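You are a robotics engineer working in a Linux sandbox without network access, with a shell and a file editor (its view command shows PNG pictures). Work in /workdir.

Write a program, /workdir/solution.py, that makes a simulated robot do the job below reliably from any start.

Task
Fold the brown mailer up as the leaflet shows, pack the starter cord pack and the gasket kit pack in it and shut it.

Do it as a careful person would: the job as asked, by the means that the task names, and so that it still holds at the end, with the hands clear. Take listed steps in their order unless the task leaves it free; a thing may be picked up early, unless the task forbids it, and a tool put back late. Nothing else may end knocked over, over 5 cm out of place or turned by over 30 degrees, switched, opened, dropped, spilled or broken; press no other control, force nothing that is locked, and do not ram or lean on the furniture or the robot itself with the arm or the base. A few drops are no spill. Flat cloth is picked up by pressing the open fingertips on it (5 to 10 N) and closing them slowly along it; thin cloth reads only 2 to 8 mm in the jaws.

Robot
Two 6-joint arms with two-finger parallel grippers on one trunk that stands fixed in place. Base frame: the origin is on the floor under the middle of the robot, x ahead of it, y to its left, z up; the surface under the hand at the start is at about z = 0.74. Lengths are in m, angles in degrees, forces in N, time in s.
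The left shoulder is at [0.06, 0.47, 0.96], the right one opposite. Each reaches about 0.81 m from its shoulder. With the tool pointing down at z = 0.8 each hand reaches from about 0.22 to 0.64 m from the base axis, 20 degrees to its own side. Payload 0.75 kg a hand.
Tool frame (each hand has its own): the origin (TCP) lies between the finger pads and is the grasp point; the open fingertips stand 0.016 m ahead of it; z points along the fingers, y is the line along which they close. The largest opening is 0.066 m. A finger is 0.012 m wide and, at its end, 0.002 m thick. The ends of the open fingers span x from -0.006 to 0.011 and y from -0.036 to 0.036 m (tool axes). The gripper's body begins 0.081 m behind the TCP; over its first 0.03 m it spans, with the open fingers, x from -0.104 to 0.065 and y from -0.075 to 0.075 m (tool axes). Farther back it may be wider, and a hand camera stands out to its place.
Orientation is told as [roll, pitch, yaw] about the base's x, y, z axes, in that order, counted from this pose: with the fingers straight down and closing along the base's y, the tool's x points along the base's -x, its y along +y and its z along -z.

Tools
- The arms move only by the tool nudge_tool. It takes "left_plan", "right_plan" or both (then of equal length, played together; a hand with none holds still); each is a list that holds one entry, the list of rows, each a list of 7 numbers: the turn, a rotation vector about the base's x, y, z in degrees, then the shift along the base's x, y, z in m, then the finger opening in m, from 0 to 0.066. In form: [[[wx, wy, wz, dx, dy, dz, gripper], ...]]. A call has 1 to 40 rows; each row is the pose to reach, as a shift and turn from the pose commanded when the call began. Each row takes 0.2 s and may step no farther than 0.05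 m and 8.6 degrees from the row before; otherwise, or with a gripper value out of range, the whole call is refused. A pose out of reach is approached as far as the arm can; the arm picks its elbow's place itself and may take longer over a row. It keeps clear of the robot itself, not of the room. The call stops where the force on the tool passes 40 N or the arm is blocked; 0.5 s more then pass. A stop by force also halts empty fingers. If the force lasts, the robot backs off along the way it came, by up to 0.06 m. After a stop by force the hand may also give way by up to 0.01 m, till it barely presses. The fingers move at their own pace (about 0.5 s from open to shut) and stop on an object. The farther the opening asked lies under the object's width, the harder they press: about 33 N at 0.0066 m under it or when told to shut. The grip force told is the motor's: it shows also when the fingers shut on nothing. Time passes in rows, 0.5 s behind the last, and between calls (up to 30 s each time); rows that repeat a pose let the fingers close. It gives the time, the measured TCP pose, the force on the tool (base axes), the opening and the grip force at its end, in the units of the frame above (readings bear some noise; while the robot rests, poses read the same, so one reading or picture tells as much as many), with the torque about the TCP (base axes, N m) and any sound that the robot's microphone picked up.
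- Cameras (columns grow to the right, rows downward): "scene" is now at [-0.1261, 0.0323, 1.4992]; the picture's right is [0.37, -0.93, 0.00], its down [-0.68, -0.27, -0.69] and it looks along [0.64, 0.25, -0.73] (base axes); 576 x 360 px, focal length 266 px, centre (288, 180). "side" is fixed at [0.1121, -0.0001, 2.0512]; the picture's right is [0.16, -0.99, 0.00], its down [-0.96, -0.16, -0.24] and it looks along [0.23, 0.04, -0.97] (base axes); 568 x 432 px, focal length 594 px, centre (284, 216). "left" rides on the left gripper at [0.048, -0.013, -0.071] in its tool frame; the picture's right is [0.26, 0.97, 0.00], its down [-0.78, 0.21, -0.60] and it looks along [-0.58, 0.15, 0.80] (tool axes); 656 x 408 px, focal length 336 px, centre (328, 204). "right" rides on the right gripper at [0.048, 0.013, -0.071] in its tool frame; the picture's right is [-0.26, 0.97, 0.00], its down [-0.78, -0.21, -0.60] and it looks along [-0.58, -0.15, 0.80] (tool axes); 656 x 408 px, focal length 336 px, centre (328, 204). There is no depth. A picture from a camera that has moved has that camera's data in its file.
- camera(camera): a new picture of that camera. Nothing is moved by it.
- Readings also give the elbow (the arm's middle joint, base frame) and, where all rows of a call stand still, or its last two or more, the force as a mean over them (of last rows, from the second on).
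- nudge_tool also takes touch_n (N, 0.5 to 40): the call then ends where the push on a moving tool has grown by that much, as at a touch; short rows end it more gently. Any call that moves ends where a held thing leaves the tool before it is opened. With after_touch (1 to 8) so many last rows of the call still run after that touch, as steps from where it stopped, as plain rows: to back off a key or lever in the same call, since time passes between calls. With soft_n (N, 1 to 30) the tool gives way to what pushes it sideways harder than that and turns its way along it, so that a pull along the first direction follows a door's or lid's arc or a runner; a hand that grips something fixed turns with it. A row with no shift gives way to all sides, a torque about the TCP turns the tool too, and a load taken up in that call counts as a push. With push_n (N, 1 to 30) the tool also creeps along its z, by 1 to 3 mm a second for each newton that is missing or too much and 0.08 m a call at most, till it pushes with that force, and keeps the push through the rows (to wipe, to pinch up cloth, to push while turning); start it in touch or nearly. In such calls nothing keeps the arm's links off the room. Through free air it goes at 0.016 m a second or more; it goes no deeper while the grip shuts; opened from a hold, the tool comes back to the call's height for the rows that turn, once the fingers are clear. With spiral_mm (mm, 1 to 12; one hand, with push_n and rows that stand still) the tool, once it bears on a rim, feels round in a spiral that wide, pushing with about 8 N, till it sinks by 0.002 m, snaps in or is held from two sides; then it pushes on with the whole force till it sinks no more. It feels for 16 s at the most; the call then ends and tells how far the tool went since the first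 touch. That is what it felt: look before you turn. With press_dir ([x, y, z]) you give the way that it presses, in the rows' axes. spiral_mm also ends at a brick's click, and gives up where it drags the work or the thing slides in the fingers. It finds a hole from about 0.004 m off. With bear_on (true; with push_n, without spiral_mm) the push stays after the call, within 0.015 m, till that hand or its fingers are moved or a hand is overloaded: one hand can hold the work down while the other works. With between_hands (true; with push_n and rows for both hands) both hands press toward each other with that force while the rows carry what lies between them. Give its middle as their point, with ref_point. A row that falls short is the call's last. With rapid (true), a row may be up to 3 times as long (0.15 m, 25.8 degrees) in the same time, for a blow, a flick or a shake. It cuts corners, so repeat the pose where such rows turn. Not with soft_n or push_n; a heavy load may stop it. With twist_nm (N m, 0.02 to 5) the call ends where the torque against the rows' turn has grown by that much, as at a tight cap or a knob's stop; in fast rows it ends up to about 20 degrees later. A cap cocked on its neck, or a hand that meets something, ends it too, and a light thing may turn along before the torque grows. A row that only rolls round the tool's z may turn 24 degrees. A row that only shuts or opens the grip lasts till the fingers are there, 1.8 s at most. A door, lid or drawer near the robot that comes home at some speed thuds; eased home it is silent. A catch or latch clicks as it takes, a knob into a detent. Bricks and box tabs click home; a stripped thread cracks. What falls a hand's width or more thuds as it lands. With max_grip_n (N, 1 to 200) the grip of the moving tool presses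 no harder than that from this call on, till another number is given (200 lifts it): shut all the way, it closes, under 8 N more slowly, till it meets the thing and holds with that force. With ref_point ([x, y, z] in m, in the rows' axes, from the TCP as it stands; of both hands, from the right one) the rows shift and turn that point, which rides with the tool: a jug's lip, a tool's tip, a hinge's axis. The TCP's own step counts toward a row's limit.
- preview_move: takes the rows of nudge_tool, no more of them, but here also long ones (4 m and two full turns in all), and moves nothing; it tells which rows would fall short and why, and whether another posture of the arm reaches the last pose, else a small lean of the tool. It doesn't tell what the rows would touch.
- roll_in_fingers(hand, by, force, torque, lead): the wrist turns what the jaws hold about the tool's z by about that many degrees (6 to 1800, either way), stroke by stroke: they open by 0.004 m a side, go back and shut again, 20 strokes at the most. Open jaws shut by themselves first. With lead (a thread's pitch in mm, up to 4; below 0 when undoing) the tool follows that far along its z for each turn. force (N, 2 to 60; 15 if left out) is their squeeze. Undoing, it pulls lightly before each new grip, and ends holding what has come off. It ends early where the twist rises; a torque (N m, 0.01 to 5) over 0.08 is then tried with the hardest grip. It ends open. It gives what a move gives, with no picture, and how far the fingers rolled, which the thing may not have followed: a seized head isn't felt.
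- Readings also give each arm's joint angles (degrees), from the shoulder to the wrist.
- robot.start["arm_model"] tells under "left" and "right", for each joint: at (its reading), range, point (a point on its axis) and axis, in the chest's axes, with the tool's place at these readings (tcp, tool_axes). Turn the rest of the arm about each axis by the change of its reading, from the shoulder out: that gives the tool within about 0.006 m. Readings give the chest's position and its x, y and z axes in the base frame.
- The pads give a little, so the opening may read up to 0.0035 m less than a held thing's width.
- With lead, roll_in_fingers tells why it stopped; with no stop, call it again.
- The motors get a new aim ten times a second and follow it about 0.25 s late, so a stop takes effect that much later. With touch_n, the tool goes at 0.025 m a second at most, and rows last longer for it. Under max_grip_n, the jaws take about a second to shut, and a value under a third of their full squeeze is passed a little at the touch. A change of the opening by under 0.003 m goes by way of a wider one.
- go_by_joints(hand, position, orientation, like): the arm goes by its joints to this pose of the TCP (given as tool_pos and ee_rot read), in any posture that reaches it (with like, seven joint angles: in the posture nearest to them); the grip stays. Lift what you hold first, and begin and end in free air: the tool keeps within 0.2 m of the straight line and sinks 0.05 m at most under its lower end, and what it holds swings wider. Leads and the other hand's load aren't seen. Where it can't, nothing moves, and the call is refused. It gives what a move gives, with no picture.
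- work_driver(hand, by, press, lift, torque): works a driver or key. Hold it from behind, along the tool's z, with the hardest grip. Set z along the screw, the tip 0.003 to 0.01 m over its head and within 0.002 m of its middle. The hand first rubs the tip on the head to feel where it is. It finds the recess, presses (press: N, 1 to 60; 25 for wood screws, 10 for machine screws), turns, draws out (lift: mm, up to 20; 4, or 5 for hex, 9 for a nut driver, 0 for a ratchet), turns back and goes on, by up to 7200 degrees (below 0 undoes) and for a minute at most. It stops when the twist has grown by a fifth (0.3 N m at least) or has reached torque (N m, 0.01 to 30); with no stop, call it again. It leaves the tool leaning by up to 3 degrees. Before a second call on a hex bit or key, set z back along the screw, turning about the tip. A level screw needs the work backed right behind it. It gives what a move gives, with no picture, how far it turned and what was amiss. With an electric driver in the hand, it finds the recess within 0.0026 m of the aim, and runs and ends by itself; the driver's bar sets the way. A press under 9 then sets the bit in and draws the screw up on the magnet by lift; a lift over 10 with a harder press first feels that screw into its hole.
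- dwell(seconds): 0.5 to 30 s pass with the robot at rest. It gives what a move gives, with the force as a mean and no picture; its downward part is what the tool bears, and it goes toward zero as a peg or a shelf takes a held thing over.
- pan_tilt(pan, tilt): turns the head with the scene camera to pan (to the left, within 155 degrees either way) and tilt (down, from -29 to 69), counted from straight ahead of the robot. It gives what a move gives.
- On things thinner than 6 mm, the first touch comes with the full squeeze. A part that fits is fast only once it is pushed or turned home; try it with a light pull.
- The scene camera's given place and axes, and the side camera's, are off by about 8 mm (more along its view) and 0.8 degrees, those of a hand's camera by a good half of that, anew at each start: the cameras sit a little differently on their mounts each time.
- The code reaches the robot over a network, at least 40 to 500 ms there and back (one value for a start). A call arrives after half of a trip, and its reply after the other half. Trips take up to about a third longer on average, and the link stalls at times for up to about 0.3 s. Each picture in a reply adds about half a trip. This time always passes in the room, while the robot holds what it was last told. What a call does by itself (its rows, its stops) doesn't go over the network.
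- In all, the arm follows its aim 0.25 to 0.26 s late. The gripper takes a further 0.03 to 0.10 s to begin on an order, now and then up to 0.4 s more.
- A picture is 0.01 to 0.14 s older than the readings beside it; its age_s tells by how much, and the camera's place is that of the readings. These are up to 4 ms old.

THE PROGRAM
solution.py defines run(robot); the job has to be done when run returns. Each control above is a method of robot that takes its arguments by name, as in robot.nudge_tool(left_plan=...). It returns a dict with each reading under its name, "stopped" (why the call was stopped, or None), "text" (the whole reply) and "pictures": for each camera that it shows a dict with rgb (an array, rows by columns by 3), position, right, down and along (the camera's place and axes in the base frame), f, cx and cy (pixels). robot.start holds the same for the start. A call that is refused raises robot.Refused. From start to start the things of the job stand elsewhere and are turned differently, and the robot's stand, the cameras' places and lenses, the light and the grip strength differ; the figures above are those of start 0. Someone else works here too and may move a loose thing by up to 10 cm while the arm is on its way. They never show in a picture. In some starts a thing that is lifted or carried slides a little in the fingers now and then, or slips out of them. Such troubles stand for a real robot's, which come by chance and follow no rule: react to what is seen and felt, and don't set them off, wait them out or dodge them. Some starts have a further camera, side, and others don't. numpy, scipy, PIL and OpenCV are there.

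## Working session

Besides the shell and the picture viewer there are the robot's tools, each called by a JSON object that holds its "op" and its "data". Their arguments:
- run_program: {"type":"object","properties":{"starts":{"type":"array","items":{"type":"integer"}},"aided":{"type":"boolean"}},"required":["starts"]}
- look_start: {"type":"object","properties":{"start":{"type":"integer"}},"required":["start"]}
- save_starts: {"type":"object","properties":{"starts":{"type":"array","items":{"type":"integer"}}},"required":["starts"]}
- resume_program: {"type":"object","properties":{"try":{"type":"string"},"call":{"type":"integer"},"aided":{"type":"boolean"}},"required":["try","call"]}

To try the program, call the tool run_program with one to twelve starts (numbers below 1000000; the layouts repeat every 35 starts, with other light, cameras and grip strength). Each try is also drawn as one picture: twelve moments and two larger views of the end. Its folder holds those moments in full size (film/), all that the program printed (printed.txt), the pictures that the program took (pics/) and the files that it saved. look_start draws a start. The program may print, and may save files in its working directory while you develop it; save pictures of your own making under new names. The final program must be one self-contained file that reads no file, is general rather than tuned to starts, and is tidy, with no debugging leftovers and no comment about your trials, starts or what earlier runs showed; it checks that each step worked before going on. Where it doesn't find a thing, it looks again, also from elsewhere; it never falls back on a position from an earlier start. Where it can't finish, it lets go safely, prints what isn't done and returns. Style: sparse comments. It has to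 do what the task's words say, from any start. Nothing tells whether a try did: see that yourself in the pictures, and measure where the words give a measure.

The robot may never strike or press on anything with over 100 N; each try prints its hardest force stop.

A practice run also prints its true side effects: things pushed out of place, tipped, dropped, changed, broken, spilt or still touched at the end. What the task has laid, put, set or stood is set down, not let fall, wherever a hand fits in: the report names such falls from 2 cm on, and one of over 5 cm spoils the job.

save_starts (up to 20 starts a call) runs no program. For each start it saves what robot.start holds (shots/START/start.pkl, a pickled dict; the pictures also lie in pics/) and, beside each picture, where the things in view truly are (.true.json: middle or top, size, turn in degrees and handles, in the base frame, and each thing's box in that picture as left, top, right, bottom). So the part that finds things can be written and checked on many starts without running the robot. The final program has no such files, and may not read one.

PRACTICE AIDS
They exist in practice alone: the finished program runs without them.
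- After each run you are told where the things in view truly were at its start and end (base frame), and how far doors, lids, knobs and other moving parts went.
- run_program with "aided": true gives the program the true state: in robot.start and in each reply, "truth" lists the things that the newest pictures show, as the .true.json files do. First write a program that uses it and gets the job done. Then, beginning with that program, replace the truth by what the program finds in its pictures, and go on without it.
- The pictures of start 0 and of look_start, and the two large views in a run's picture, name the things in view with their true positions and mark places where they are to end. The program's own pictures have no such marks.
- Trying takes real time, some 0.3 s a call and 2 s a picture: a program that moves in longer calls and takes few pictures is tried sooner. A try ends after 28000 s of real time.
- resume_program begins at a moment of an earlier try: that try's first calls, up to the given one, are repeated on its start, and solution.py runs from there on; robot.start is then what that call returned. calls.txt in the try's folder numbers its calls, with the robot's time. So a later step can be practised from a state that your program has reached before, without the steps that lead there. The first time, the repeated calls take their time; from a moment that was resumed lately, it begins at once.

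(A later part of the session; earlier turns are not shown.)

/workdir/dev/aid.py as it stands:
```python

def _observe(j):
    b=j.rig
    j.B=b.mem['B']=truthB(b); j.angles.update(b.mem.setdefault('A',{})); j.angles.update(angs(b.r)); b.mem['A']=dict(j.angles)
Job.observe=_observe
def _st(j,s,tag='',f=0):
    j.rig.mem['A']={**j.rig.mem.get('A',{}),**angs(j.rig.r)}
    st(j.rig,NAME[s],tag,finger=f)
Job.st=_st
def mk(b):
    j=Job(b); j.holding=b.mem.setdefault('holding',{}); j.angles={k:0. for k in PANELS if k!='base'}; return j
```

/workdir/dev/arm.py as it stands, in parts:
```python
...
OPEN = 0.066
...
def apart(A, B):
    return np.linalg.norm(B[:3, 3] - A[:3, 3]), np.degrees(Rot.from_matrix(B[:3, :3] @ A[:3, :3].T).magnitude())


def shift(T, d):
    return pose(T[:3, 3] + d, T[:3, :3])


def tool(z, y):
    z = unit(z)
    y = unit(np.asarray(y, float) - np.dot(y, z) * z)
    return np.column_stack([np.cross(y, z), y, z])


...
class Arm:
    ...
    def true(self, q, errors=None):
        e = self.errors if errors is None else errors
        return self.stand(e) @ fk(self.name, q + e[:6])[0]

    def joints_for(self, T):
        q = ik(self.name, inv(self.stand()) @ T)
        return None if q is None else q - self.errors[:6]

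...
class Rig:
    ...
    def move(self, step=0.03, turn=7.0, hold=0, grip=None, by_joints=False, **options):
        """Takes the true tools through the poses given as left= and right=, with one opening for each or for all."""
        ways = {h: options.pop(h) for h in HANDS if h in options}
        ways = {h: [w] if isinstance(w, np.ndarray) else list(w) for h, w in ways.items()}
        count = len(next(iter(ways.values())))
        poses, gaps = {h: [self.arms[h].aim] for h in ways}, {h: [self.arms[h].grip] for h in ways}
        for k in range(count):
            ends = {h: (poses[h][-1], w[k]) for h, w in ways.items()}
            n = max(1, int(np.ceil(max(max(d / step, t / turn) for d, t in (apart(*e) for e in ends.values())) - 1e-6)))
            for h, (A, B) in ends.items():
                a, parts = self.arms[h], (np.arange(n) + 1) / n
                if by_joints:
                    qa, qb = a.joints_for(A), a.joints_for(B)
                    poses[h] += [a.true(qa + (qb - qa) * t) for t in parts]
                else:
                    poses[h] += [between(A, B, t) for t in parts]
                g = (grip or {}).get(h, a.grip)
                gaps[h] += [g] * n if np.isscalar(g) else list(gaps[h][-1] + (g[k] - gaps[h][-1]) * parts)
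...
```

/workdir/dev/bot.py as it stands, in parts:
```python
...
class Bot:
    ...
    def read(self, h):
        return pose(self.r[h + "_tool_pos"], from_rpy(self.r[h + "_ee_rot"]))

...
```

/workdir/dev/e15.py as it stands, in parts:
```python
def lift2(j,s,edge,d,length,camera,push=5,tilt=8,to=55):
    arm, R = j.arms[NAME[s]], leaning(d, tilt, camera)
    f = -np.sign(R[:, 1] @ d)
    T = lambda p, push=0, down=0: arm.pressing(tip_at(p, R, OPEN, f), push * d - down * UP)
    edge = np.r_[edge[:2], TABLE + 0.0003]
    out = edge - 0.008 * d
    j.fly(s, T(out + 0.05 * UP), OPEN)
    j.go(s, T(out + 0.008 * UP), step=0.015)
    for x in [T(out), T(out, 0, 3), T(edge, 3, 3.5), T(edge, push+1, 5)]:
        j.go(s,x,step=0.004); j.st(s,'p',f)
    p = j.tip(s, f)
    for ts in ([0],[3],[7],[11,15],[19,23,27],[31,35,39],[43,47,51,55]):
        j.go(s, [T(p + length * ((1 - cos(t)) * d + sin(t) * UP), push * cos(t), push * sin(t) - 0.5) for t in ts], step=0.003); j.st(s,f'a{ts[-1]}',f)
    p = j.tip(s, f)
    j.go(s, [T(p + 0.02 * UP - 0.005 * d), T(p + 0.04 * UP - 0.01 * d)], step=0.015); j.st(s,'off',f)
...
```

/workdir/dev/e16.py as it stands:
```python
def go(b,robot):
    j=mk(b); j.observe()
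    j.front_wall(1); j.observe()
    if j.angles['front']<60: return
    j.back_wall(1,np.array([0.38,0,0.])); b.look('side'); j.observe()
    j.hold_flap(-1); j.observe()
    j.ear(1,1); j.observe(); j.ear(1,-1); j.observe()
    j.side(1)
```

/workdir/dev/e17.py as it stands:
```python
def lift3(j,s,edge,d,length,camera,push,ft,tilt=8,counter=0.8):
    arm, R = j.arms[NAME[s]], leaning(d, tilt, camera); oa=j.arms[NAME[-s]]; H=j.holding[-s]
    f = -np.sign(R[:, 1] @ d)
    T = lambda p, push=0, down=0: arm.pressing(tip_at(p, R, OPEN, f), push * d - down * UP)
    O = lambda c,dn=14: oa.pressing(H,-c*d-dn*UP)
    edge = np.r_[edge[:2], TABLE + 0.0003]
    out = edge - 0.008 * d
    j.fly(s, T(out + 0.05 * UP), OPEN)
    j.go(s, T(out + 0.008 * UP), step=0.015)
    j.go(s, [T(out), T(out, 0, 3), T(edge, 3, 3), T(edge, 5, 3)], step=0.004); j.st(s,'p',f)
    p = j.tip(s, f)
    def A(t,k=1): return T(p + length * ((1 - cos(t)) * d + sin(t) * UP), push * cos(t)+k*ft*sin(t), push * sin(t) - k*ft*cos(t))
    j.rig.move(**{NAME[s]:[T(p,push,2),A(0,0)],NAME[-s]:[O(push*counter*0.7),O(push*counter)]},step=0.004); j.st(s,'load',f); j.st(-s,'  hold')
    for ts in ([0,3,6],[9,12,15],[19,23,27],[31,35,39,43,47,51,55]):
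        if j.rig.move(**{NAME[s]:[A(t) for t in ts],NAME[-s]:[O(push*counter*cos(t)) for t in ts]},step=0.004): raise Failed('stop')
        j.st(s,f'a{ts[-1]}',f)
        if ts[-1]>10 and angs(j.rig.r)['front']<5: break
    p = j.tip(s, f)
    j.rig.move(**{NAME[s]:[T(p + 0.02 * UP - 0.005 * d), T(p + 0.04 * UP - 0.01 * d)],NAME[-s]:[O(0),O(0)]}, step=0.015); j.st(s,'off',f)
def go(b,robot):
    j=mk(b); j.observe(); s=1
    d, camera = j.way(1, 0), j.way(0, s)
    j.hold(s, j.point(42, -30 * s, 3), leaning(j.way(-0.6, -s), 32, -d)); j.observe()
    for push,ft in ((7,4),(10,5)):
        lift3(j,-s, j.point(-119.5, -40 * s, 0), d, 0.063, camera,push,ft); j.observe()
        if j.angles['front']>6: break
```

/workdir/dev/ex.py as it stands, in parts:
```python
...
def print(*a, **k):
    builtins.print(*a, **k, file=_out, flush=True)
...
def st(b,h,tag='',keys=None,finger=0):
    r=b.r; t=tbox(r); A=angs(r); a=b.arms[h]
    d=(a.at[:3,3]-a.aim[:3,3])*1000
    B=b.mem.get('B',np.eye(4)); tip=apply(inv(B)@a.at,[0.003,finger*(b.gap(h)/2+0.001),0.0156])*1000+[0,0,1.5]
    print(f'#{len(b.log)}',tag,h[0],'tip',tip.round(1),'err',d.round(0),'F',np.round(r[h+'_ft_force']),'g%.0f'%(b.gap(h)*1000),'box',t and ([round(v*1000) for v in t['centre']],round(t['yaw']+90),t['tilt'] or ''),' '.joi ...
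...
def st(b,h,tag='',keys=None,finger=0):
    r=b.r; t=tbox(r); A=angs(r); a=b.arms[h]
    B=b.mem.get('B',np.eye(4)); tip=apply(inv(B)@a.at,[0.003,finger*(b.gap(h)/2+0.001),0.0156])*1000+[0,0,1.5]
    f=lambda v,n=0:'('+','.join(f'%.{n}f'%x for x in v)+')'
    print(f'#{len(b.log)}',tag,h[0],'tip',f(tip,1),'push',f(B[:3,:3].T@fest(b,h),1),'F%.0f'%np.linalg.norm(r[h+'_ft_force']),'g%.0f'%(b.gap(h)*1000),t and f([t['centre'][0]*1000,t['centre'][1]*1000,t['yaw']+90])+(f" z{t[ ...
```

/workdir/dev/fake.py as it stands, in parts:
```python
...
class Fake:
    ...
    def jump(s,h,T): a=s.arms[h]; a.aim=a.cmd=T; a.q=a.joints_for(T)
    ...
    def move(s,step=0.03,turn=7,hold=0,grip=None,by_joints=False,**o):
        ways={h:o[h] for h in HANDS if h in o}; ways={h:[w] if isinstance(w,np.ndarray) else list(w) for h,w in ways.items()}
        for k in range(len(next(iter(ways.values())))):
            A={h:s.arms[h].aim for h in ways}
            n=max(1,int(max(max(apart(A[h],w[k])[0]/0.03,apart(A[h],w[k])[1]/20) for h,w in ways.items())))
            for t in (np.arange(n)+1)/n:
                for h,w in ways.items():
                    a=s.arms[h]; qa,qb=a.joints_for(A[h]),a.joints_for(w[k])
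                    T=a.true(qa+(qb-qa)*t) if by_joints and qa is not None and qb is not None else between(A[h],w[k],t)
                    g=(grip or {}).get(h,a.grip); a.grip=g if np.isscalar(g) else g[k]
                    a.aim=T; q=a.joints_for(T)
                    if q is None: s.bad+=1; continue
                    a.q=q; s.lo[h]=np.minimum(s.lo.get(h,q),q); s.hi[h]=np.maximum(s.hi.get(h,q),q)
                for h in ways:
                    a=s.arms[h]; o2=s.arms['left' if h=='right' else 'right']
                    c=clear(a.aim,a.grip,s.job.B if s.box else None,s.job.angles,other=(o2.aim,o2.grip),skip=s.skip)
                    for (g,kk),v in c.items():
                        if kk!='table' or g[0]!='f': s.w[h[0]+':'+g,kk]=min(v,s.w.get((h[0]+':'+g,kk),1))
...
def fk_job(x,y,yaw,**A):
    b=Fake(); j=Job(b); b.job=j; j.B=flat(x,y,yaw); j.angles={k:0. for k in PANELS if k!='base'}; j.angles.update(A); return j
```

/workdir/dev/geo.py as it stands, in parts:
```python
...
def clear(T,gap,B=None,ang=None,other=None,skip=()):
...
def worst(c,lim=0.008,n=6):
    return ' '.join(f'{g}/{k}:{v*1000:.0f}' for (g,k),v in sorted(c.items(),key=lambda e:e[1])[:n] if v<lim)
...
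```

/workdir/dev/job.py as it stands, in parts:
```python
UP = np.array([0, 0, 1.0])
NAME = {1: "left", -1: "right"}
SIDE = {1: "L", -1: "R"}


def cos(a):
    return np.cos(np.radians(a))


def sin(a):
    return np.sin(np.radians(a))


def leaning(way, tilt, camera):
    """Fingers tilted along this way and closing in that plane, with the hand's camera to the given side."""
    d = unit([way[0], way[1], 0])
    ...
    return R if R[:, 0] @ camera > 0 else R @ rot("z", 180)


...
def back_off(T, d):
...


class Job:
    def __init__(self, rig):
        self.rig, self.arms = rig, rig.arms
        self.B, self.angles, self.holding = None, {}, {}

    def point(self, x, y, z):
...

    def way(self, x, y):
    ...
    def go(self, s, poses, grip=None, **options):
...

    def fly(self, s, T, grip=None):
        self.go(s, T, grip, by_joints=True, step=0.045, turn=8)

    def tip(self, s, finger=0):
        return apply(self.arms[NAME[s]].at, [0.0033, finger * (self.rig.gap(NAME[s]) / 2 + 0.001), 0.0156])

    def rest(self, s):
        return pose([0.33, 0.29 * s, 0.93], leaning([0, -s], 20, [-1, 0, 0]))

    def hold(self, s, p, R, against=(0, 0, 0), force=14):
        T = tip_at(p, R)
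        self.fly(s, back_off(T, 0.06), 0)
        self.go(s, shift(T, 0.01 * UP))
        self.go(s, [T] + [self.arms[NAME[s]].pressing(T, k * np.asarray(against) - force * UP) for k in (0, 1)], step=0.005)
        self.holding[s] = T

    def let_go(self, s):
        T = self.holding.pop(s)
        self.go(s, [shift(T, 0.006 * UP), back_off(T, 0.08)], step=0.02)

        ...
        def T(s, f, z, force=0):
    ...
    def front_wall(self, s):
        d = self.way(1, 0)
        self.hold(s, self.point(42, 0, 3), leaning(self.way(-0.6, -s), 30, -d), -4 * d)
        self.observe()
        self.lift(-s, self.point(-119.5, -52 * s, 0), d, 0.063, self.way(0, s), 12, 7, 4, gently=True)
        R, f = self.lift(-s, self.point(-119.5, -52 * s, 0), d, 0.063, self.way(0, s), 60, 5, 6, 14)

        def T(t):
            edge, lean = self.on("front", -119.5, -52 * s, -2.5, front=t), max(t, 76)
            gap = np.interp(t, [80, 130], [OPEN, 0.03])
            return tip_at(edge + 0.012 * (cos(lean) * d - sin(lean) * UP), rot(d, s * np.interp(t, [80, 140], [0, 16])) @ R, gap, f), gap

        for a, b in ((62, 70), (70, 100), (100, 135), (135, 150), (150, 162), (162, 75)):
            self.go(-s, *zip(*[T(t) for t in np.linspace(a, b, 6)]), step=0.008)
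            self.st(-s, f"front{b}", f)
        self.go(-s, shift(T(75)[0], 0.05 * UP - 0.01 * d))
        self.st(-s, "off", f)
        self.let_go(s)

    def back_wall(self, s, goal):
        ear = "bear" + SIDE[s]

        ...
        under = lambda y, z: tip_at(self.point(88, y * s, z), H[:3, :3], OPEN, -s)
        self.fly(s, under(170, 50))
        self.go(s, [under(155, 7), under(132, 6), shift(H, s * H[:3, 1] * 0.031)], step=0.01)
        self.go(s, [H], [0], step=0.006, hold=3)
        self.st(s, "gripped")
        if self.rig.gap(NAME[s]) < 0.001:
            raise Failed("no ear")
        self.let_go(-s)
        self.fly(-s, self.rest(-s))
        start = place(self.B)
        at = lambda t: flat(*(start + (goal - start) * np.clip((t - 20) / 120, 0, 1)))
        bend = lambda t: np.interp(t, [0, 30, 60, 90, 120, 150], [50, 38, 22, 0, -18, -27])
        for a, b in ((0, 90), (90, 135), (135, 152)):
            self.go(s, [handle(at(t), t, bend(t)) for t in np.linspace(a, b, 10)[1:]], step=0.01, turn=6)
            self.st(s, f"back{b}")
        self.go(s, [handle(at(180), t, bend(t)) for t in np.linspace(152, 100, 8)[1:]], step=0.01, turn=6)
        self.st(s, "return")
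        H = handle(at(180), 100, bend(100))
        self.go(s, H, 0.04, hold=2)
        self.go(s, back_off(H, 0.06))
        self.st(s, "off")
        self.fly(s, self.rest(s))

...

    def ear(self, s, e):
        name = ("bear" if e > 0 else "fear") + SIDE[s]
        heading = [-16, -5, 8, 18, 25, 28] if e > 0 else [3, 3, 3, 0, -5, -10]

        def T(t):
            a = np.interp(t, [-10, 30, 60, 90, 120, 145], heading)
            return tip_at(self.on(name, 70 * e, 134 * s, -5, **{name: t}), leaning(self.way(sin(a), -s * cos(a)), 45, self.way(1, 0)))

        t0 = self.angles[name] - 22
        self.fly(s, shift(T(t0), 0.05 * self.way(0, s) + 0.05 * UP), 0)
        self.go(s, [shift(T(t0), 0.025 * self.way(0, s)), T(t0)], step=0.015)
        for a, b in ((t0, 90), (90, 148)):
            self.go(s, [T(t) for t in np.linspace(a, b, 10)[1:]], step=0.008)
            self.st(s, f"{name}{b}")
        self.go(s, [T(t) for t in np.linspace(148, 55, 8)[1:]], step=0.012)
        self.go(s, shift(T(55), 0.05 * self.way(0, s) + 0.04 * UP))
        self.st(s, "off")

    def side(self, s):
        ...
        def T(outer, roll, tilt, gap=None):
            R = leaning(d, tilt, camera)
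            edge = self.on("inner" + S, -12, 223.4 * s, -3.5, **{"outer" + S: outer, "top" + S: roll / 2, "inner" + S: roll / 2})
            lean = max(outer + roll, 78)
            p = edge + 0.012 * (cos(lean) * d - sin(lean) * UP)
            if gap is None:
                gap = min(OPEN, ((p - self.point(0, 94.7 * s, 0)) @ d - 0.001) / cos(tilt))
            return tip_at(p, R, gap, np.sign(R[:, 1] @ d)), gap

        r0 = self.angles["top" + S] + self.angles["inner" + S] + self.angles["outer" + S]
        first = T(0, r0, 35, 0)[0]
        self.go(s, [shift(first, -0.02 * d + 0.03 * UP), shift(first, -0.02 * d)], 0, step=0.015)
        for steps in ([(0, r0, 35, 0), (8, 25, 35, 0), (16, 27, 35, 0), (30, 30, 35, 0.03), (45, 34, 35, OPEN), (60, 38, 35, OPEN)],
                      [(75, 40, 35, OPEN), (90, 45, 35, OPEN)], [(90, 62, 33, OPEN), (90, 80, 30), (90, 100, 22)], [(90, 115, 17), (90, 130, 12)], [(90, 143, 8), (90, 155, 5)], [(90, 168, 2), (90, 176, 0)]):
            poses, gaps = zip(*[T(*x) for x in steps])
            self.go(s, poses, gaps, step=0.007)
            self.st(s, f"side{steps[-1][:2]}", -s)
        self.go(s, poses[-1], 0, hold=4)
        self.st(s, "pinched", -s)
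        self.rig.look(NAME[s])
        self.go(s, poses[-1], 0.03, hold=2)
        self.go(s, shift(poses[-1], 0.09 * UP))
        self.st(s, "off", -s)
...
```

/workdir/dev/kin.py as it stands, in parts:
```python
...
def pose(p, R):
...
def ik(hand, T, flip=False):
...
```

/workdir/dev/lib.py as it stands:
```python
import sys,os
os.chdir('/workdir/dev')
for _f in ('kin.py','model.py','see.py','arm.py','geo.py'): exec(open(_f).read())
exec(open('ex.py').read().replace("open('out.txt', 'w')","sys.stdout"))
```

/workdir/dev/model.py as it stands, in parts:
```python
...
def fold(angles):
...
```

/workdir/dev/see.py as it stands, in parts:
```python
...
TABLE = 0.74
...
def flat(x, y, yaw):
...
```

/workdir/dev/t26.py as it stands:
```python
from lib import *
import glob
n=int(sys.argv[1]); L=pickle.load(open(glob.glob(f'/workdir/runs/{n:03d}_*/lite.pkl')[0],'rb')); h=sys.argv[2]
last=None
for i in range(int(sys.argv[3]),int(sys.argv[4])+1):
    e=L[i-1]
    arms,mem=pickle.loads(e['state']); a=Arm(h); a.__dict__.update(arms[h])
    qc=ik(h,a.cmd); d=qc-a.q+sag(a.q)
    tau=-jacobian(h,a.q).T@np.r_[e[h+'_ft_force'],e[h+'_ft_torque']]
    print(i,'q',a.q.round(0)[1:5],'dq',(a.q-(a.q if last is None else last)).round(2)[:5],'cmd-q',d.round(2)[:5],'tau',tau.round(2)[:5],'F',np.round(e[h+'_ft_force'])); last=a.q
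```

```bash
cd /workdir/dev
python3 - <<'E'
s=open('job.py').read()
s=s.replace("self.point(42, 0, 3), leaning(self.way(-0.6, -s), 30, -d), -4 * d)","self.point(10, 22 * s, 3), leaning(self.way(-0.6, -s), 34, -d), -3 * d)")
s=s.replace("-52 * s","-45 * s").replace("[80, 140], [0, 16]","[62, 130], [0, 24]")
s=s.replace('''    def ear(self''','''    def hold_inside(self, s):
        self.hold(s, self.point(-20, 25 * s, 3), leaning(self.way(0, -s), 24, self.way(1, 0)))

    def ear(self''')
open('job.py','w').write(s)
E
cat > t25.py <<'E'
from fake import *
j=fk_job(.33,.02,35); j.front_wall(1)
j=fk_job(.37,0,0,front=84,back=75,bearL=75,fearL=75); j.rig.box=True; j.rig.skip=('base','innerL','topL','outerL'); j.hold_inside(-1); j.st(-1,'hold'); j.side(1)
E
python3 t25.py 2>&1 
```

```text
pushed  l:q3>108 q4 8..70 q5 20..58 q6 -11..30 r:q3>99 q4 -6..-1 q5 37..61 q6 46..122 | l:body/table:17 r:body/plate:19
lifted  r:q3>97 q4 -6..-6 q5 37..39 q6 120..121 | 
left  r:q3>97 q4 -6..-6 q5 38..40 q6 121..122 | r:body/plate:21
pushed  r:q3>105 q4 -14..-13 q5 29..31 q6 129..130 | r:body/plate:9
lifted  r:q3>95 q4 -13..-10 q5 30..40 q6 122..128 | 
front70  r:q3>96 q4 -10..-5 q5 39..40 q6 119..123 | 
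front100  r:q3>95 q4 -5..13 q5 36..39 q6 101..119 | 
front135  r:q3>93 q4 13..35 q5 35..36 q6 81..101 | 
front150  r:q3>91 q4 35..35 q5 35..35 q6 81..81 | 
front162  r:q3>89 q4 35..35 q5 34..35 q6 80..81 | 
front75  r:q3>89 q4 -2..35 q5 34..39 q6 80..116 | 
off  r:q3>95 q4 -2..-2 q5 45..45 q6 116..116 | 
hold  r:q3>93 q4 3..30 q5 31..60 q6 -153..15 | r:body/fearR:1 r:body/front:2 r:f+/front:3 r:f+/fearR:3 r:f-/front:4
pushed  l:q3>110 q4 1..12 q5 34..61 q6 -151..12 | 
lifted  l:q3>104 q4 9..11 q5 35..44 q6 -148..-143 | l:f+/fearL:15 l:f+/bearL:22
side(60, 38)  l:q3>106 q4 9..80 q5 32..46 q6 -180..169 | l:body/table:12
side(90, 45)  l:q3>110 q4 52..53 q5 33..35 q6 175..180 | l:f-/fearL:19
side(90, 100)  l:q3>99 q4 25..48 q5 32..36 q6 -175..-151 | l:f-/fearL:-1 l:f-/bearL:20
side(90, 130)  l:q3>92 q4 11..18 q5 39..43 q6 -144..-137 | l:f-/fearL:-1 l:f-/bearL:17
side(90, 155)  l:q3>88 q4 4..7 q5 47..49 q6 -133..-131 | l:f-/fearL:-1 l:f-/bearL:14 l:body/other:14
side(90, 176)  l:q3>86 q4 -0..2 q5 52..54 q6 -129..-128 | l:f-/fearL:-1 l:body/other:10 l:f-/bearL:13 l:f+/fearL:18
pinched  l:q3>86 q4 -0..-0 q5 54..54 q6 -128..-128 | l:f-/fearL:-1 l:body/other:10 l:f+/fearL:11 l:f-/bearL:14 l:f+/bearL:21
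off  l:q3>82 q4 -0..0 q5 54..66 q6 -128..-128 | l:f-/fearL:-1 l:body/other:10 l:f-/bearL:14
```

```bash
cd /workdir/dev; python3 - <<'E'
s=open('job.py').read()
a=s.index('    def fly(self'); b=s.index('    def tip(self')
s=s[:a]+'''    def fly(self, s, T, grip=None, over=None):
        """Goes to T by way of a height at which the fingers clear the mailer."""
        over = TABLE + (self.ceiling if over is None else over)
        above = lambda T: shift(T, max(0, over - T[2, 3]) * UP)
        start = self.arms[NAME[s]].aim
        way = [above(start)] * int(start[2, 3] < over - 0.005) + [above(T)] + [T] * int(T[2, 3] < over)
        self.go(s, way, grip, by_joints=True, step=0.045, turn=8)

'''+s[b:]
s=s.replace("self.B, self.angles, self.holding = None, {}, {}","self.B, self.angles, self.holding, self.ceiling = None, {}, {}, 0.06")
s=s.replace('''        self.fly(s, back_off(T, 0.06), 0)
        self.go(s, shift(T, 0.01 * UP))
''','''        self.fly(s, shift(T, 0.04 * UP), 0)
        self.go(s, shift(T, 0.01 * UP), step=0.015)
''')
s=s.replace("[shift(T, 0.006 * UP), back_off(T, 0.08)]","[shift(T, 0.006 * UP), shift(T, 0.08 * UP)]")
s=s.replace("self.point(-20, 25 * s, 3), leaning(self.way(0, -s), 24","self.point(-15, 25 * s, 3), leaning(self.way(0, -s), 24")
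a=s.index('        first = T(0, r0'); b=s.index('            poses, gaps = zip')
s=s[:a]+'''        first = T(0, r0, 24, 0)[0]
        self.go(s, [shift(first, -0.02 * d + 0.03 * UP), shift(first, -0.02 * d)], 0, step=0.015)
        for steps in ([(0, r0, 24, 0), (5, 27, 24, 0), (16, 29, 24, 0), (30, 32, 24, 0)], [(45, 35, 24, 0.03), (60, 38, 24, OPEN)],
                      [(75, 40, 24, OPEN), (90, 45, 24, OPEN)], [(90, 62, 24, OPEN), (90, 80, 24), (90, 100, 22)], [(90, 115, 17), (90, 130, 12)], [(90, 143, 8), (90, 155, 5)], [(90, 168, 2), (90, 176, 0)]):
'''+s[b:]
s=s.replace("lean = max(outer + roll, 78)","lean = max(outer + roll, 89)")
s=s.replace('''        self.let_go(s)

    def back_wall''','''        self.let_go(s)
        self.ceiling = 0.11

    def back_wall''')
open('job.py','w').write(s)
E
cat > t25.py <<'E'
from fake import *
j=fk_job(.37,0,0,front=84,back=75); j.ceiling=0.11; j.rig.box=True; j.rig.skip=('base','innerL','topL','outerL','bearL','fearL')
for s in NAME: j.rig.jump(NAME[s],j.rest(s))
j.hold_inside(-1); j.st(-1,'hold'); j.ear(1,1); j.ear(1,-1); j.side(1)
E
python3 t25.py 2>&1 
```

```text
hold  r:q3>90 q4 23..30 q5 31..54 q6 -153..-7 | r:body/fearR:5 r:body/front:7 r:f+/front:8 r:f+/fearR:8 r:f-/front:9
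bearL90  l:q3>88 q4 26..115 q5 24..63 q6 28..152 | l:body/wingL:-1 l:body/table:15
bearL148  l:q3>111 q4 118..135 q5 16..23 q6 123..128 | l:cam/wingL:11 l:d405/front:13 l:f+/back:22 l:f-/back:22
off  l:q3>113 q4 81..133 q5 17..38 q6 123..141 | l:cam/wingL:17 l:d405/front:17
fearL90  l:q3>116 q4 74..116 q5 34..39 q6 110..151 | l:d405/plate:6 l:body/table:19
fearL148  l:q3>108 q4 81..91 q5 35..38 q6 136..142 | l:f+/front:13 l:f-/front:15 l:body/table:24
off  l:q3>109 q4 82..100 q5 34..37 q6 126..141 | l:f+/front:20 l:f-/front:22 l:body/table:24
pushed  l:q3>109 q4 8..79 q5 34..49 q6 -151..145 | 
lifted  l:q3>104 q4 9..11 q5 35..44 q6 -148..-143 | 
side(30, 32)  l:q3>106 q4 9..58 q5 25..46 q6 -174..177 | 
side(60, 38)  l:q3>114 q4 31..33 q5 38..38 q6 -168..-165 | 
side(90, 45)  l:q3>103 q4 27..29 q5 39..39 q6 -159..-155 | 
side(90, 100)  l:q3>99 q4 25..28 q5 36..38 q6 -154..-151 | 
side(90, 130)  l:q3>92 q4 11..18 q5 39..43 q6 -144..-137 | 
side(90, 155)  l:q3>88 q4 4..7 q5 47..49 q6 -133..-131 | l:body/other:14
side(90, 176)  l:q3>86 q4 -0..2 q5 52..54 q6 -129..-128 | l:body/other:10
pinched  l:q3>86 q4 -0..-0 q5 54..54 q6 -128..-128 | l:body/other:10
off  l:q3>82 q4 -0..-0 q5 54..66 q6 -128..-128 | l:body/other:10
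```

```bash
cd /workdir/dev; python3 - <<'E'
s=open('job.py').read()
a=s.index('        start = self.arms[NAME[s]].aim'); b=s.index('    def tip(self')
s=s[:a]+'''        arm = self.arms[NAME[s]]
        way = [above(arm.aim)] * int(arm.aim[2, 3] < over - 0.005)
        rolls = arm.q[5], arm.joints_for(T)[5]
        if over > TABLE + 0.1 and abs(rolls[0] - rolls[1]) > 100:
            way += [arm.true(np.r_[REST, roll]) for roll in rolls]
        self.go(s, way + [above(T)] + [T] * int(T[2, 3] < over), grip, by_joints=True, step=0.045, turn=8)

'''+s[b:]
s=s.replace('''        return pose([0.33, 0.29 * s, 0.93], leaning([0, -s], 20, [-1, 0, 0]))''','''        self.fly(s, self.arms[NAME[s]].true(np.r_[REST, self.arms[NAME[s]].q[5]]))''')
s=s.replace("self.fly(-s, self.rest(-s))","self.rest(-s)").replace("self.fly(s, self.rest(s))","self.rest(s)")
s=s.replace('SIDE = {1: "L", -1: "R"}','SIDE = {1: "L", -1: "R"}\nREST = np.array([38, 0, 108, 0, 62])')
open('job.py','w').write(s)
s=open('arm.py').read()
s=s.replace('''            n = max(1, int(np.ceil(max(max(d / step, t / turn) for d, t in (apart(*e) for e in ends.values())) - 1e-6)))
''','''            n = max(max(d / step, t / turn) for d, t in (apart(*e) for e in ends.values()))
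            if by_joints:
                n = max(n, *(np.abs(self.arms[h].joints_for(A) - self.arms[h].joints_for(B)).max() / turn for h, (A, B) in ends.items()))
            n = max(1, int(np.ceil(n - 1e-6)))
''')
open('arm.py','w').write(s)
s=open('fake.py').read()
s=s.replace("            for t in (np","            if by_joints: n=max(n,*(int(np.abs(s.arms[h].joints_for(A[h])-s.arms[h].joints_for(w[k])).max()/20) for h,w in ways.items()))\n            for t in (np")
open('fake.py','w').write(s)
E
sed -i 's/for s in NAME: j.rig.jump(NAME\[s\],j.rest(s))/for s in NAME: j.rest(s); print(j.arms[NAME[s]].aim[:3,3])/' t25.py; python3 t25.py 2>&1 | head -12;  ./build.sh kin.py model.py see.py arm.py ex.py job.py aid.py e16.py; sed -i 's/j.hold_flap(-1)/j.hold_inside(-1)/' e16.py;  ./build.sh kin.py model.py see.py arm.py ex.py job.py aid.py e16.py; echo "29 9" > resume.txt
```

```text
[0.3594808  0.23601996 0.97033335]
[ 0.3594808  -0.23601996  0.97033335]
hold  l:q3>108 q4 0..0 q5 62..63 q6 35..35 r:q3>90 q4 0..30 q5 31..63 q6 -153..35 | r:body/fearR:5 r:body/front:7 r:f+/front:8 r:f+/fearR:8 r:f-/front:9
bearL90  l:q3>88 q4 -0..115 q5 24..63 q6 35..152 | l:body/wingL:-1 l:body/table:15
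bearL148  l:q3>111 q4 118..135 q5 16..23 q6 123..128 | l:cam/wingL:11 l:d405/front:13 l:f+/back:22 l:f-/back:22
off  l:q3>113 q4 81..133 q5 17..38 q6 123..141 | l:cam/wingL:17 l:d405/front:17
fearL90  l:q3>116 q4 74..116 q5 34..39 q6 110..151 | l:d405/plate:6 l:body/table:19
fearL148  l:q3>108 q4 81..91 q5 35..38 q6 136..142 | l:f+/front:13 l:f-/front:15 l:body/table:24
off  l:q3>109 q4 82..100 q5 34..37 q6 126..141 | l:f+/front:20 l:f-/front:22 l:body/table:24
pushed  l:q3>108 q4 -0..79 q5 34..62 q6 -151..145 | 
lifted  l:q3>104 q4 9..11 q5 35..44 q6 -148..-143 | 
side(30, 32)  l:q3>106 q4 9..58 q5 25..46 q6 -174..177 | 
```

{"op": "resume_program", "data": {"try": "029_start4", "call": 9, "aided": true}}

```text
start 4: the program ran to its end; ended at 63 s after 19 calls; force stops 0; side effects: none; picture: runs/035_start4/film.png
truly, at the start (base frame, m): brown mailer middle [0.304, -0.021, 0.741], turned -88.0 degrees; starter cord pack middle [0.364, 0.355, 0.749], turned -8.0 degrees; brown mailer inside top [0.308, -0.021, 0.743], turned -88.0 degrees; gasket kit pack middle [0.498, -0.245, 0.749], turned 27.0 degrees; brown mailer left back ear middle [0.386, 0.097, 0.741], turned to 0.0 degrees (shut 90.0, open 0.0); brown mailer left inner wall middle [0.296, 0.173, 0.741], turned to 0.0 degrees (shut 90.0, open 0.0); brown mailer left wall top middle [0.297, 0.139, 0.741], turned to 0.0 degrees (shut 90.0, open 0.0); brown mailer left outer wall middle [0.299, 0.104, 0.741], turned to -0.0 degrees (shut 90.0, open 0.0); brown mailer left lid wing middle [0.474, 0.091, 0.741], turned to 0.0 degrees (shut 90.0, open 0.0); brown mailer right outer wall middle [0.309, -0.146, 0.741], turned to -0.0 degrees (shut 90.0, open 0.0); brown mailer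 right front ear middle [0.222, -0.14, 0.741], turned to -0.0 degrees (shut 90.0, open 0.0); brown mailer left front ear middle [0.213, 0.09, 0.741], turned to -0.0 degrees (shut 90.0, open 0.0); brown mailer front wall middle [0.217, -0.025, 0.741], turned to 0.0 degrees (shut 90.0, open 0.0); brown mailer back wall middle [0.392, -0.017, 0.741], turned to -0.0 degrees (shut 90.0, open 0.0); brown mailer right wall top middle [0.311, -0.181, 0.741], turned to 0.0 degrees (shut 90.0, open 0.0); brown mailer right back ear middle [0.396, -0.132, 0.741], turned to 0.0 degrees (shut 90.0, open 0.0)
truly, at the end (base frame, m): brown mailer middle [0.328, 0.023, 0.741], turned -54.0 degrees; starter cord pack middle [0.364, 0.355, 0.749], turned -8.0 degrees; brown mailer inside top [0.331, 0.025, 0.743], turned -54.0 degrees; gasket kit pack middle [0.498, -0.245, 0.749], turned 27.0 degrees; brown mailer back wall middle [0.399, 0.074, 0.742], turned to 0.0 degrees (shut 90.0, open 0.0); brown mailer front wall middle [0.256, -0.028, 0.742], turned to 0.0 degrees (shut 90.0, open 0.0); brown mailer left outer wall middle [0.255, 0.124, 0.742], turned to 0.5 degrees (shut 90.0, open 0.0); brown mailer right front ear middle [0.325, -0.121, 0.742], turned to 0.1 degrees (shut 90.0, open 0.0); brown mailer left back ear middle [0.331, 0.167, 0.742], turned to 0.0 degrees (shut 90.0, open 0.0); brown mailer right outer wall middle [0.401, -0.079, 0.742], turned to 0.1 degrees (shut 90.0, open 0.0); brown mailer left wall top middle [0.234, 0.153, 0.742], turned to -0.1 degrees (shut 90.0, open 0.0); brown mailer left front ear middle [0.19, 0.066, 0.742], turned to 0.0 degrees (shut 90.0, open 0.0); brown mailer right wall top middle [0.421, -0.107, 0.742], turned to -0.0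 degrees (shut 90.0, open 0.0); brown mailer right back ear middle [0.465, -0.02, 0.742], turned to 0.1 degrees (shut 90.0, open 0.0); brown mailer lid middle [0.469, 0.125, 0.742], turned to -0.0 degrees (shut 90.0, open 0.0); brown mailer left inner wall middle [0.214, 0.18, 0.742], turned to -0.0 degrees (shut 90.0, open 0.0)
truly, parts that move: brown mailer left back ear turns from 90 (shut) to 0 (open) degrees: 0 at the start, 0 to 0 on the way, 0 at the end; brown mailer left inner wall turns from 90 (shut) to 0 (open) degrees: 0 at the start, 0 to 0 on the way, -0 at the end; brown mailer left wall top turns from 90 (shut) to 0 (open) degrees: 0 at the start, -0.1 to 0 on the way, -0.1 at the end; brown mailer left outer wall turns from 90 (shut) to 0 (open) degrees: -0 at the start, -0 to 0.8 on the way, 0.5 at the end; brown mailer left lid wing turns from 90 (shut) to 0 (open) degrees: 0 at the start, 0 to 0 on the way, 0 at the end; brown mailer right outer wall turns from 90 (shut) to 0 (open) degrees: -0 at the start, -0 to 0.1 on the way, 0.1 at the end; brown mailer right front ear turns from 90 (shut) to 0 (open) degrees: -0 at the start, -0 to 0.1 on the way, 0.1 at the end; brown mailer left front ear turns from 90 (shut) to 0 (open) degrees: -0 at the start, -0 to -0 on the way, 0 at the end
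```

```bash
cat $(ls -d /workdir/runs/* | tail -1)/out.txt
```

```text
resumed 29 9 15.5 15.7
#15 pushed r tip (-119.7,-46.7,-0.2) push (5.9,0.6,-3.8) F22 g66 (326,20,34)  
#16 lifted r tip (-114.9,-48.6,8.1) push (2.1,-1.0,11.0) F17 g66 (328,23,35) front=7 outerL=1 
#17 left r tip (-128.0,-44.8,6.8) push (0.1,-0.4,0.6) F14 g65 (328,23,35) outerL=1 
#19 pushed r tip (-115.6,-45.1,1.0) push (3.0,-0.2,-2.4) F11 g66 (328,23,35) outerL=1 
#20 lifted r tip (-72.0,-46.2,58.8) push (0.7,-0.1,0.0) F14 g66 (328,23,36) outerL=1 
#21 front70 r tip (-78.0,-44.0,49.9) push (1.7,0.1,-2.5) F6 g66 (328,23,36) outerL=1 
#22 front100 r tip (-54.2,-46.3,50.6) push (2.9,1.3,-1.1) F5 g52 (328,23,36) outerL=1 
#23 front135 r tip (-23.4,-45.2,39.4) push (1.4,0.6,-1.1) F13 g30 (328,23,36)  
#24 front150 r tip (-13.8,-44.4,28.5) push (-0.9,-0.9,1.1) F13 g30 (328,23,36)  
#25 front162 r tip (-9.3,-45.7,19.3) push (0.6,0.4,-0.4) F13 g30 (328,23,36)  
#26 front75 r tip (-72.9,-45.3,48.4) push (-0.6,-0.3,1.8) F15 g66 (328,23,36)  
#27 off r tip (-82.6,-44.4,97.3) push (-1.6,-1.3,3.3) F6 g66 (328,23,36)  
```

```bash
cd /workdir/dev; python3 - <<'E'
s=open('e17.py').read()
s=s.replace("j.point(42, -30 * s, 3), leaning(j.way(-0.6, -s), 32, -d))","j.point(5, -5 * s, 3), leaning(j.way(-0.8, -s), 32, -d))")
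s=s.replace("((7,4),(10,5))","((9,6),(12,6))").replace("O(push*counter*cos(t)) for","O(push*counter) for").replace("counter=0.8","counter=0.6")
s=s.replace("[31,35,39,43,47,51,55]","[31,35,39],[43,47,51,55]")
open('e17.py','w').write(s)
E
./build.sh kin.py model.py see.py arm.py ex.py job.py aid.py e17.py; echo "29 9" > resume.txt
```

```text
(no output)
```

{"op": "resume_program", "data": {"try": "029_start4", "call": 9, "aided": true}}

```text
start 4: the program ran to its end; ended at 52 s after 17 calls; force stops 1, the hardest at 40 N; side effects: mailer is still touched; picture: runs/036_start4/film.png
truly, at the start (base frame, m): brown mailer middle [0.304, -0.021, 0.741], turned -88.0 degrees; starter cord pack middle [0.364, 0.355, 0.749], turned -8.0 degrees; brown mailer inside top [0.308, -0.021, 0.743], turned -88.0 degrees; gasket kit pack middle [0.498, -0.245, 0.749], turned 27.0 degrees; brown mailer left back ear middle [0.386, 0.097, 0.741], turned to 0.0 degrees (shut 90.0, open 0.0); brown mailer left inner wall middle [0.296, 0.173, 0.741], turned to 0.0 degrees (shut 90.0, open 0.0); brown mailer left wall top middle [0.297, 0.139, 0.741], turned to 0.0 degrees (shut 90.0, open 0.0); brown mailer left outer wall middle [0.299, 0.104, 0.741], turned to -0.0 degrees (shut 90.0, open 0.0); brown mailer left lid wing middle [0.474, 0.091, 0.741], turned to 0.0 degrees (shut 90.0, open 0.0); brown mailer right outer wall middle [0.309, -0.146, 0.741], turned to -0.0 degrees (shut 90.0, open 0.0); brown mailer right front ear middle [0.222, -0.14, 0.741], turned to -0.0 degrees (shut 90.0, open 0.0); brown mailer left front ear middle [0.213, 0.09, 0.741], turned to -0.0 degrees (shut 90.0, open 0.0); brown mailer front wall middle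 [0.217, -0.025, 0.741], turned to 0.0 degrees (shut 90.0, open 0.0); brown mailer back wall middle [0.392, -0.017, 0.741], turned to -0.0 degrees (shut 90.0, open 0.0); brown mailer right wall top middle [0.311, -0.181, 0.741], turned to 0.0 degrees (shut 90.0, open 0.0); brown mailer right back ear middle [0.396, -0.132, 0.741], turned to 0.0 degrees (shut 90.0, open 0.0)
truly, at the end (base frame, m): brown mailer middle [0.33, 0.025, 0.741], turned -55.0 degrees; starter cord pack middle [0.364, 0.355, 0.749], turned -8.0 degrees; brown mailer inside top [0.333, 0.027, 0.743], turned -55.0 degrees; gasket kit pack middle [0.498, -0.245, 0.749], turned 27.0 degrees; brown mailer back wall middle [0.402, 0.076, 0.741], turned to -0.0 degrees (shut 90.0, open 0.0); brown mailer front wall middle [0.258, -0.026, 0.742], turned to 0.3 degrees (shut 90.0, open 0.0); brown mailer right front ear middle [0.326, -0.119, 0.742], turned to 0.1 degrees (shut 90.0, open 0.0); brown mailer left outer wall middle [0.257, 0.127, 0.742], turned to 0.2 degrees (shut 90.0, open 0.0); brown mailer right outer wall middle [0.402, -0.077, 0.742], turned to 0.1 degrees (shut 90.0, open 0.0); brown mailer left back ear middle [0.334, 0.169, 0.742], turned to 0.0 degrees (shut 90.0, open 0.0); brown mailer left front ear middle [0.193, 0.068, 0.742], turned to 0.0 degrees (shut 90.0, open 0.0); brown mailer right back ear middle [0.467, -0.019, 0.742], turned to 0.1 degrees (shut 90.0, open 0.0); brown mailer right wall top middle [0.422, -0.105, 0.742], turned to -0.1 degrees (shut 90.0, open 0.0); brown mailer left wall top middle [0.237, 0.155, 0.742], turned to -0.0 degrees (shut 90.0, open 0.0); brown mailer lid middle [0.472, 0.126, 0.742], turned to 0.0 degrees (shut 90.0, open 0.0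); brown mailer right inner wall middle [0.442, -0.133, 0.742], turned to -0.0 degrees (shut 90.0, open 0.0)
truly, parts that move: brown mailer left back ear turns from 90 (shut) to 0 (open) degrees: 0 at the start, 0 to 0 on the way, 0 at the end; brown mailer left inner wall turns from 90 (shut) to 0 (open) degrees: 0 at the start, -0.1 to 0 on the way, -0.1 at the end; brown mailer left wall top turns from 90 (shut) to 0 (open) degrees: 0 at the start, 0 to 0 on the way, -0 at the end; brown mailer left outer wall turns from 90 (shut) to 0 (open) degrees: -0 at the start, -0 to 0.4 on the way, 0.2 at the end; brown mailer left lid wing turns from 90 (shut) to 0 (open) degrees: 0 at the start, 0 to 0 on the way, 0 at the end; brown mailer right outer wall turns from 90 (shut) to 0 (open) degrees: -0 at the start, -0 to 0.2 on the way, 0.1 at the end; brown mailer right front ear turns from 90 (shut) to 0 (open) degrees: -0 at the start, -0 to 0.1 on the way, 0.1 at the end; brown mailer left front ear turns from 90 (shut) to 0 (open) degrees: -0 at the start, -0 to 0.1 on the way, 0 at the end
```

```bash
cat $(ls -d /workdir/runs/* | tail -1)/out.txt; cd /workdir/dev; python3 t26.py 36 right 14 23
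```

```text
resumed 29 9 15.5 15.7
#15 p r tip (-117.9,-41.9,0.4) push (4.2,0.7,-3.0) F16 g66 (328,20,34)  
STOP stopped in row 5 (left hand): the force on the tool passed its limit at 40 N (the readings are from after the stop); the commanded pose is now the measured one
#16 load r tip (-111.5,-40.7,1.7) push (0.0,0.0,0.0) F2 g66 (330,27,36)  
#16   hold l tip (6.3,-3.8,6.6) push (0.0,0.0,0.0) F2 g0 (330,27,36)  
#17 a6 r tip (-89.5,-35.8,25.3) push (1.3,0.1,-6.6) F7 g66 (330,27,36)  
#18 a15 r tip (-89.7,-38.0,34.7) push (3.4,1.2,-8.9) F7 g66 (330,27,36)  
#19 off r tip (-100.5,-36.7,78.1) push (2.5,0.5,-4.4) F6 g66 (330,26,36)  
#22 p r tip (-107.1,-39.6,8.6) push (2.2,0.9,-9.3) F5 g66 (331,26,36)  
#23 load r tip (-76.9,-39.5,25.4) push (1.4,0.9,-7.7) F9 g65 (328,26,35)  
#23   hold l tip (-7.9,-2.2,3.4) push (-6.1,-6.6,-18.8) F14 g0 (328,26,35)  
#24 a6 r tip (-78.1,-39.8,26.2) push (-1.3,-0.6,3.4) F11 g65 (328,26,35)  
#25 a15 r tip (-78.1,-44.1,33.2) push (-0.2,0.9,2.9) F14 g65 (327,25,35)  
#26 off r tip (-86.1,-44.3,77.4) push (0.9,1.0,-4.0) F8 g66 (330,25,35)  
14 q [ 32. 103.  -2.  37.] dq [0. 0. 0. 0. 0.] cmd-q [ 0.    1.34 -0.29 -0.79  0.33] tau [-0.17  2.18  2.43 -0.08  0.76] F [2. 4. 4.]
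15 q [ 34. 101.  -3.  37.] dq [-0.71  2.2  -2.38 -0.72 -0.14] cmd-q [-0.43  0.   -0.97 -0.48 -0.89] tau [-1.32 -2.5  -6.39 -0.54 -3.4 ] F [-10. -13.   2.]
16 q [ 34. 100.  -2.  36.] dq [-0.29  0.04 -0.41  0.07 -0.86] cmd-q [ 0.    1.31  0.24 -0.15  0.  ] tau [-0.72  0.13 -0.34 -0.12 -0.08] F [-2. -1.  0.]
17 q [32. 99. -3. 35.] dq [-0.7  -2.25 -1.48 -0.61 -0.62] cmd-q [-0.21 -0.3  -0.23 -0.17  0.49] tau [-0.18 -3.31 -2.57 -0.05 -0.58] F [-2. -2. -6.]
18 q [31. 98. -3. 37.] dq [-0.19 -1.05 -0.41  0.06  2.  ] cmd-q [-0.22 -0.15 -0.26 -0.05 -0.11] tau [-0.67 -3.35 -2.39 -0.16 -0.55] F [-2. -1. -6.]
19 q [27. 94. -1. 50.] dq [ 0.4  -3.34 -4.39  1.97 12.79] cmd-q [-0.01 -0.44  0.22  0.09  0.22] tau [-0.08 -2.92 -2.07  0.04 -0.22] F [-1. -1. -6.]
20 q [27. 99. -2. 45.] dq [ 1.12 -0.12  5.42 -0.57 -5.3 ] cmd-q [-0.09  1.55  0.82 -0.23 -0.73] tau [0.52 0.93 2.77 0.12 1.34] F [5. 6. 0.]
21 q [ 32. 101.  -2.  38.] dq [-0.05  4.51  1.23 -0.48 -6.61] cmd-q [-0.11  2.26  0.32 -0.31 -0.05] tau [-0.35  2.36  2.47 -0.1   0.73] F [1. 4. 4.]
22 q [34. 98. -3. 37.] dq [-1.1   2.32 -2.31 -0.6  -1.48] cmd-q [-0.14  0.8  -0.46 -0.12  0.09] tau [-0.24 -2.05 -2.42 -0.13 -1.12] F [-2. -3. -2.]
23 q [34. 94. -3. 38.] dq [-1.43  0.26 -4.54 -0.28  1.26] cmd-q [-0.05 -0.29  0.12 -0.22 -0.44] tau [-0.83 -4.01 -3.47 -0.26 -0.94] F [-4. -3. -7.]
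```

```bash
cd /workdir/dev
cat > t27.py <<'E'
from fake import *
import itertools
bend=lambda t: np.interp(t,[0,30,60,90,120,150],[50,38,22,0,-18,-27])
def handle(B,e,s,wall,ang,cam,swing=38):
    w='back' if e>0 else 'front'; ear=w[0]+'ear'+SIDE[s]
    return B@fold({w:wall,ear:ang})[ear]@pose(np.array([96*e,129*s,0])/1000,tool([-e*sin(swing),-s*cos(swing),0],[0,0,s*cam]))
def scan(e,s,P0,P1,cam,swing=38,full=False,A={}):
    Q=[];W={}
    for t in (0,20,40,60,80,100,120,135,150):
        B=flat(*(np.array(P0)+(np.array(P1)-P0)*np.clip((t-20)/120,0,1)))
        T=handle(B,e,s,t,bend(t),cam,swing); q=ik(NAME[s],T)
        if q is None: return None
        Q.append(q)
        if full:
            w='back' if e>0 else 'front'
            for k,v in clear(T,0,B,{**A,w:t,w[0]+'ear'+SIDE[s]:bend(t)},skip=(w[0]+'ear'+SIDE[s],)).items(): W[k]=min(v,W.get(k,1))
    Q=np.array(Q)
    return Q,W
if __name__=='__main__':
  for cam in (1,-1):
    for y0 in (-60,-45,-30,-15,0,15,30,45):
      for y1 in (-30,0,30):
        r=scan(-1,1,(0.42,0,y0),(0.40,0,y1),cam)
        if r is None: continue
        Q=r[0]
        if Q[:,4].min()<20 or np.abs(Q[:,[3,5]]).max()>168 or Q[:,4].max()>118: continue
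        W=scan(-1,1,(0.42,0,y0),(0.40,0,y1),cam,full=True,A={'back':80})[1]
        print(cam,y0,y1,'q3>%d q4 %d..%d q5 %d..%d q6 %d..%d'%(Q[:,2].min(),Q[:,3].min(),Q[:,3].max(),Q[:,4].min(),Q[:,4].max(),Q[:,5].min(),Q[:,5].max()),worst(W,0.012))
E
python3 t27.py
```

```text
1 15 0 q3>99 q4 -138..162 q5 20..59 q6 -167..167 d405/wingL:-1 d405/plate:0 wrist/plate:0 body/table:11
1 45 -30 q3>49 q4 -122..155 q5 22..95 q6 -167..153 d405/wingL:-1 body/plate:0 d405/plate:0 wrist/plate:0 body/table:11
-1 -60 -30 q3>49 q4 43..69 q5 56..95 q6 -72..131 d405/table:7 body/table:11
-1 -60 0 q3>69 q4 45..70 q5 52..73 q6 -72..123 d405/table:7 body/table:11
-1 -60 30 q3>70 q4 49..126 q5 33..68 q6 -72..103 d405/table:7 body/table:11
-1 -45 -30 q3>49 q4 43..92 q5 43..95 q6 -86..131 d405/table:7 body/table:11
-1 -45 0 q3>89 q4 54..92 q5 43..62 q6 -86..123 d405/table:7 body/table:11
-1 -45 30 q3>94 q4 59..127 q5 33..52 q6 -86..103 d405/table:7 body/table:11
-1 -30 -30 q3>49 q4 43..127 q5 36..95 q6 -105..131 d405/table:7 body/table:11
-1 -30 0 q3>99 q4 65..127 q5 36..59 q6 -105..123 d405/table:7 body/table:11
-1 -30 30 q3>111 q4 75..130 q5 32..42 q6 -105..103 d405/table:7 body/table:11
-1 -15 -30 q3>49 q4 43..167 q5 26..95 q6 -122..131 d405/table:7 body/table:11
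-1 -15 0 q3>99 q4 65..167 q5 26..59 q6 -122..123 d405/table:7 body/table:11
-1 -15 30 q3>121 q4 100..167 q5 26..38 q6 -122..103 d405/table:7 body/table:11
-1 15 -30 q3>49 q4 -138..144 q5 21..95 q6 -151..131 wrist/plate:0 d405/table:7 body/table:11
-1 15 0 q3>99 q4 -138..162 q5 20..59 q6 -151..123 wrist/plate:0 d405/table:7 body/table:11
```

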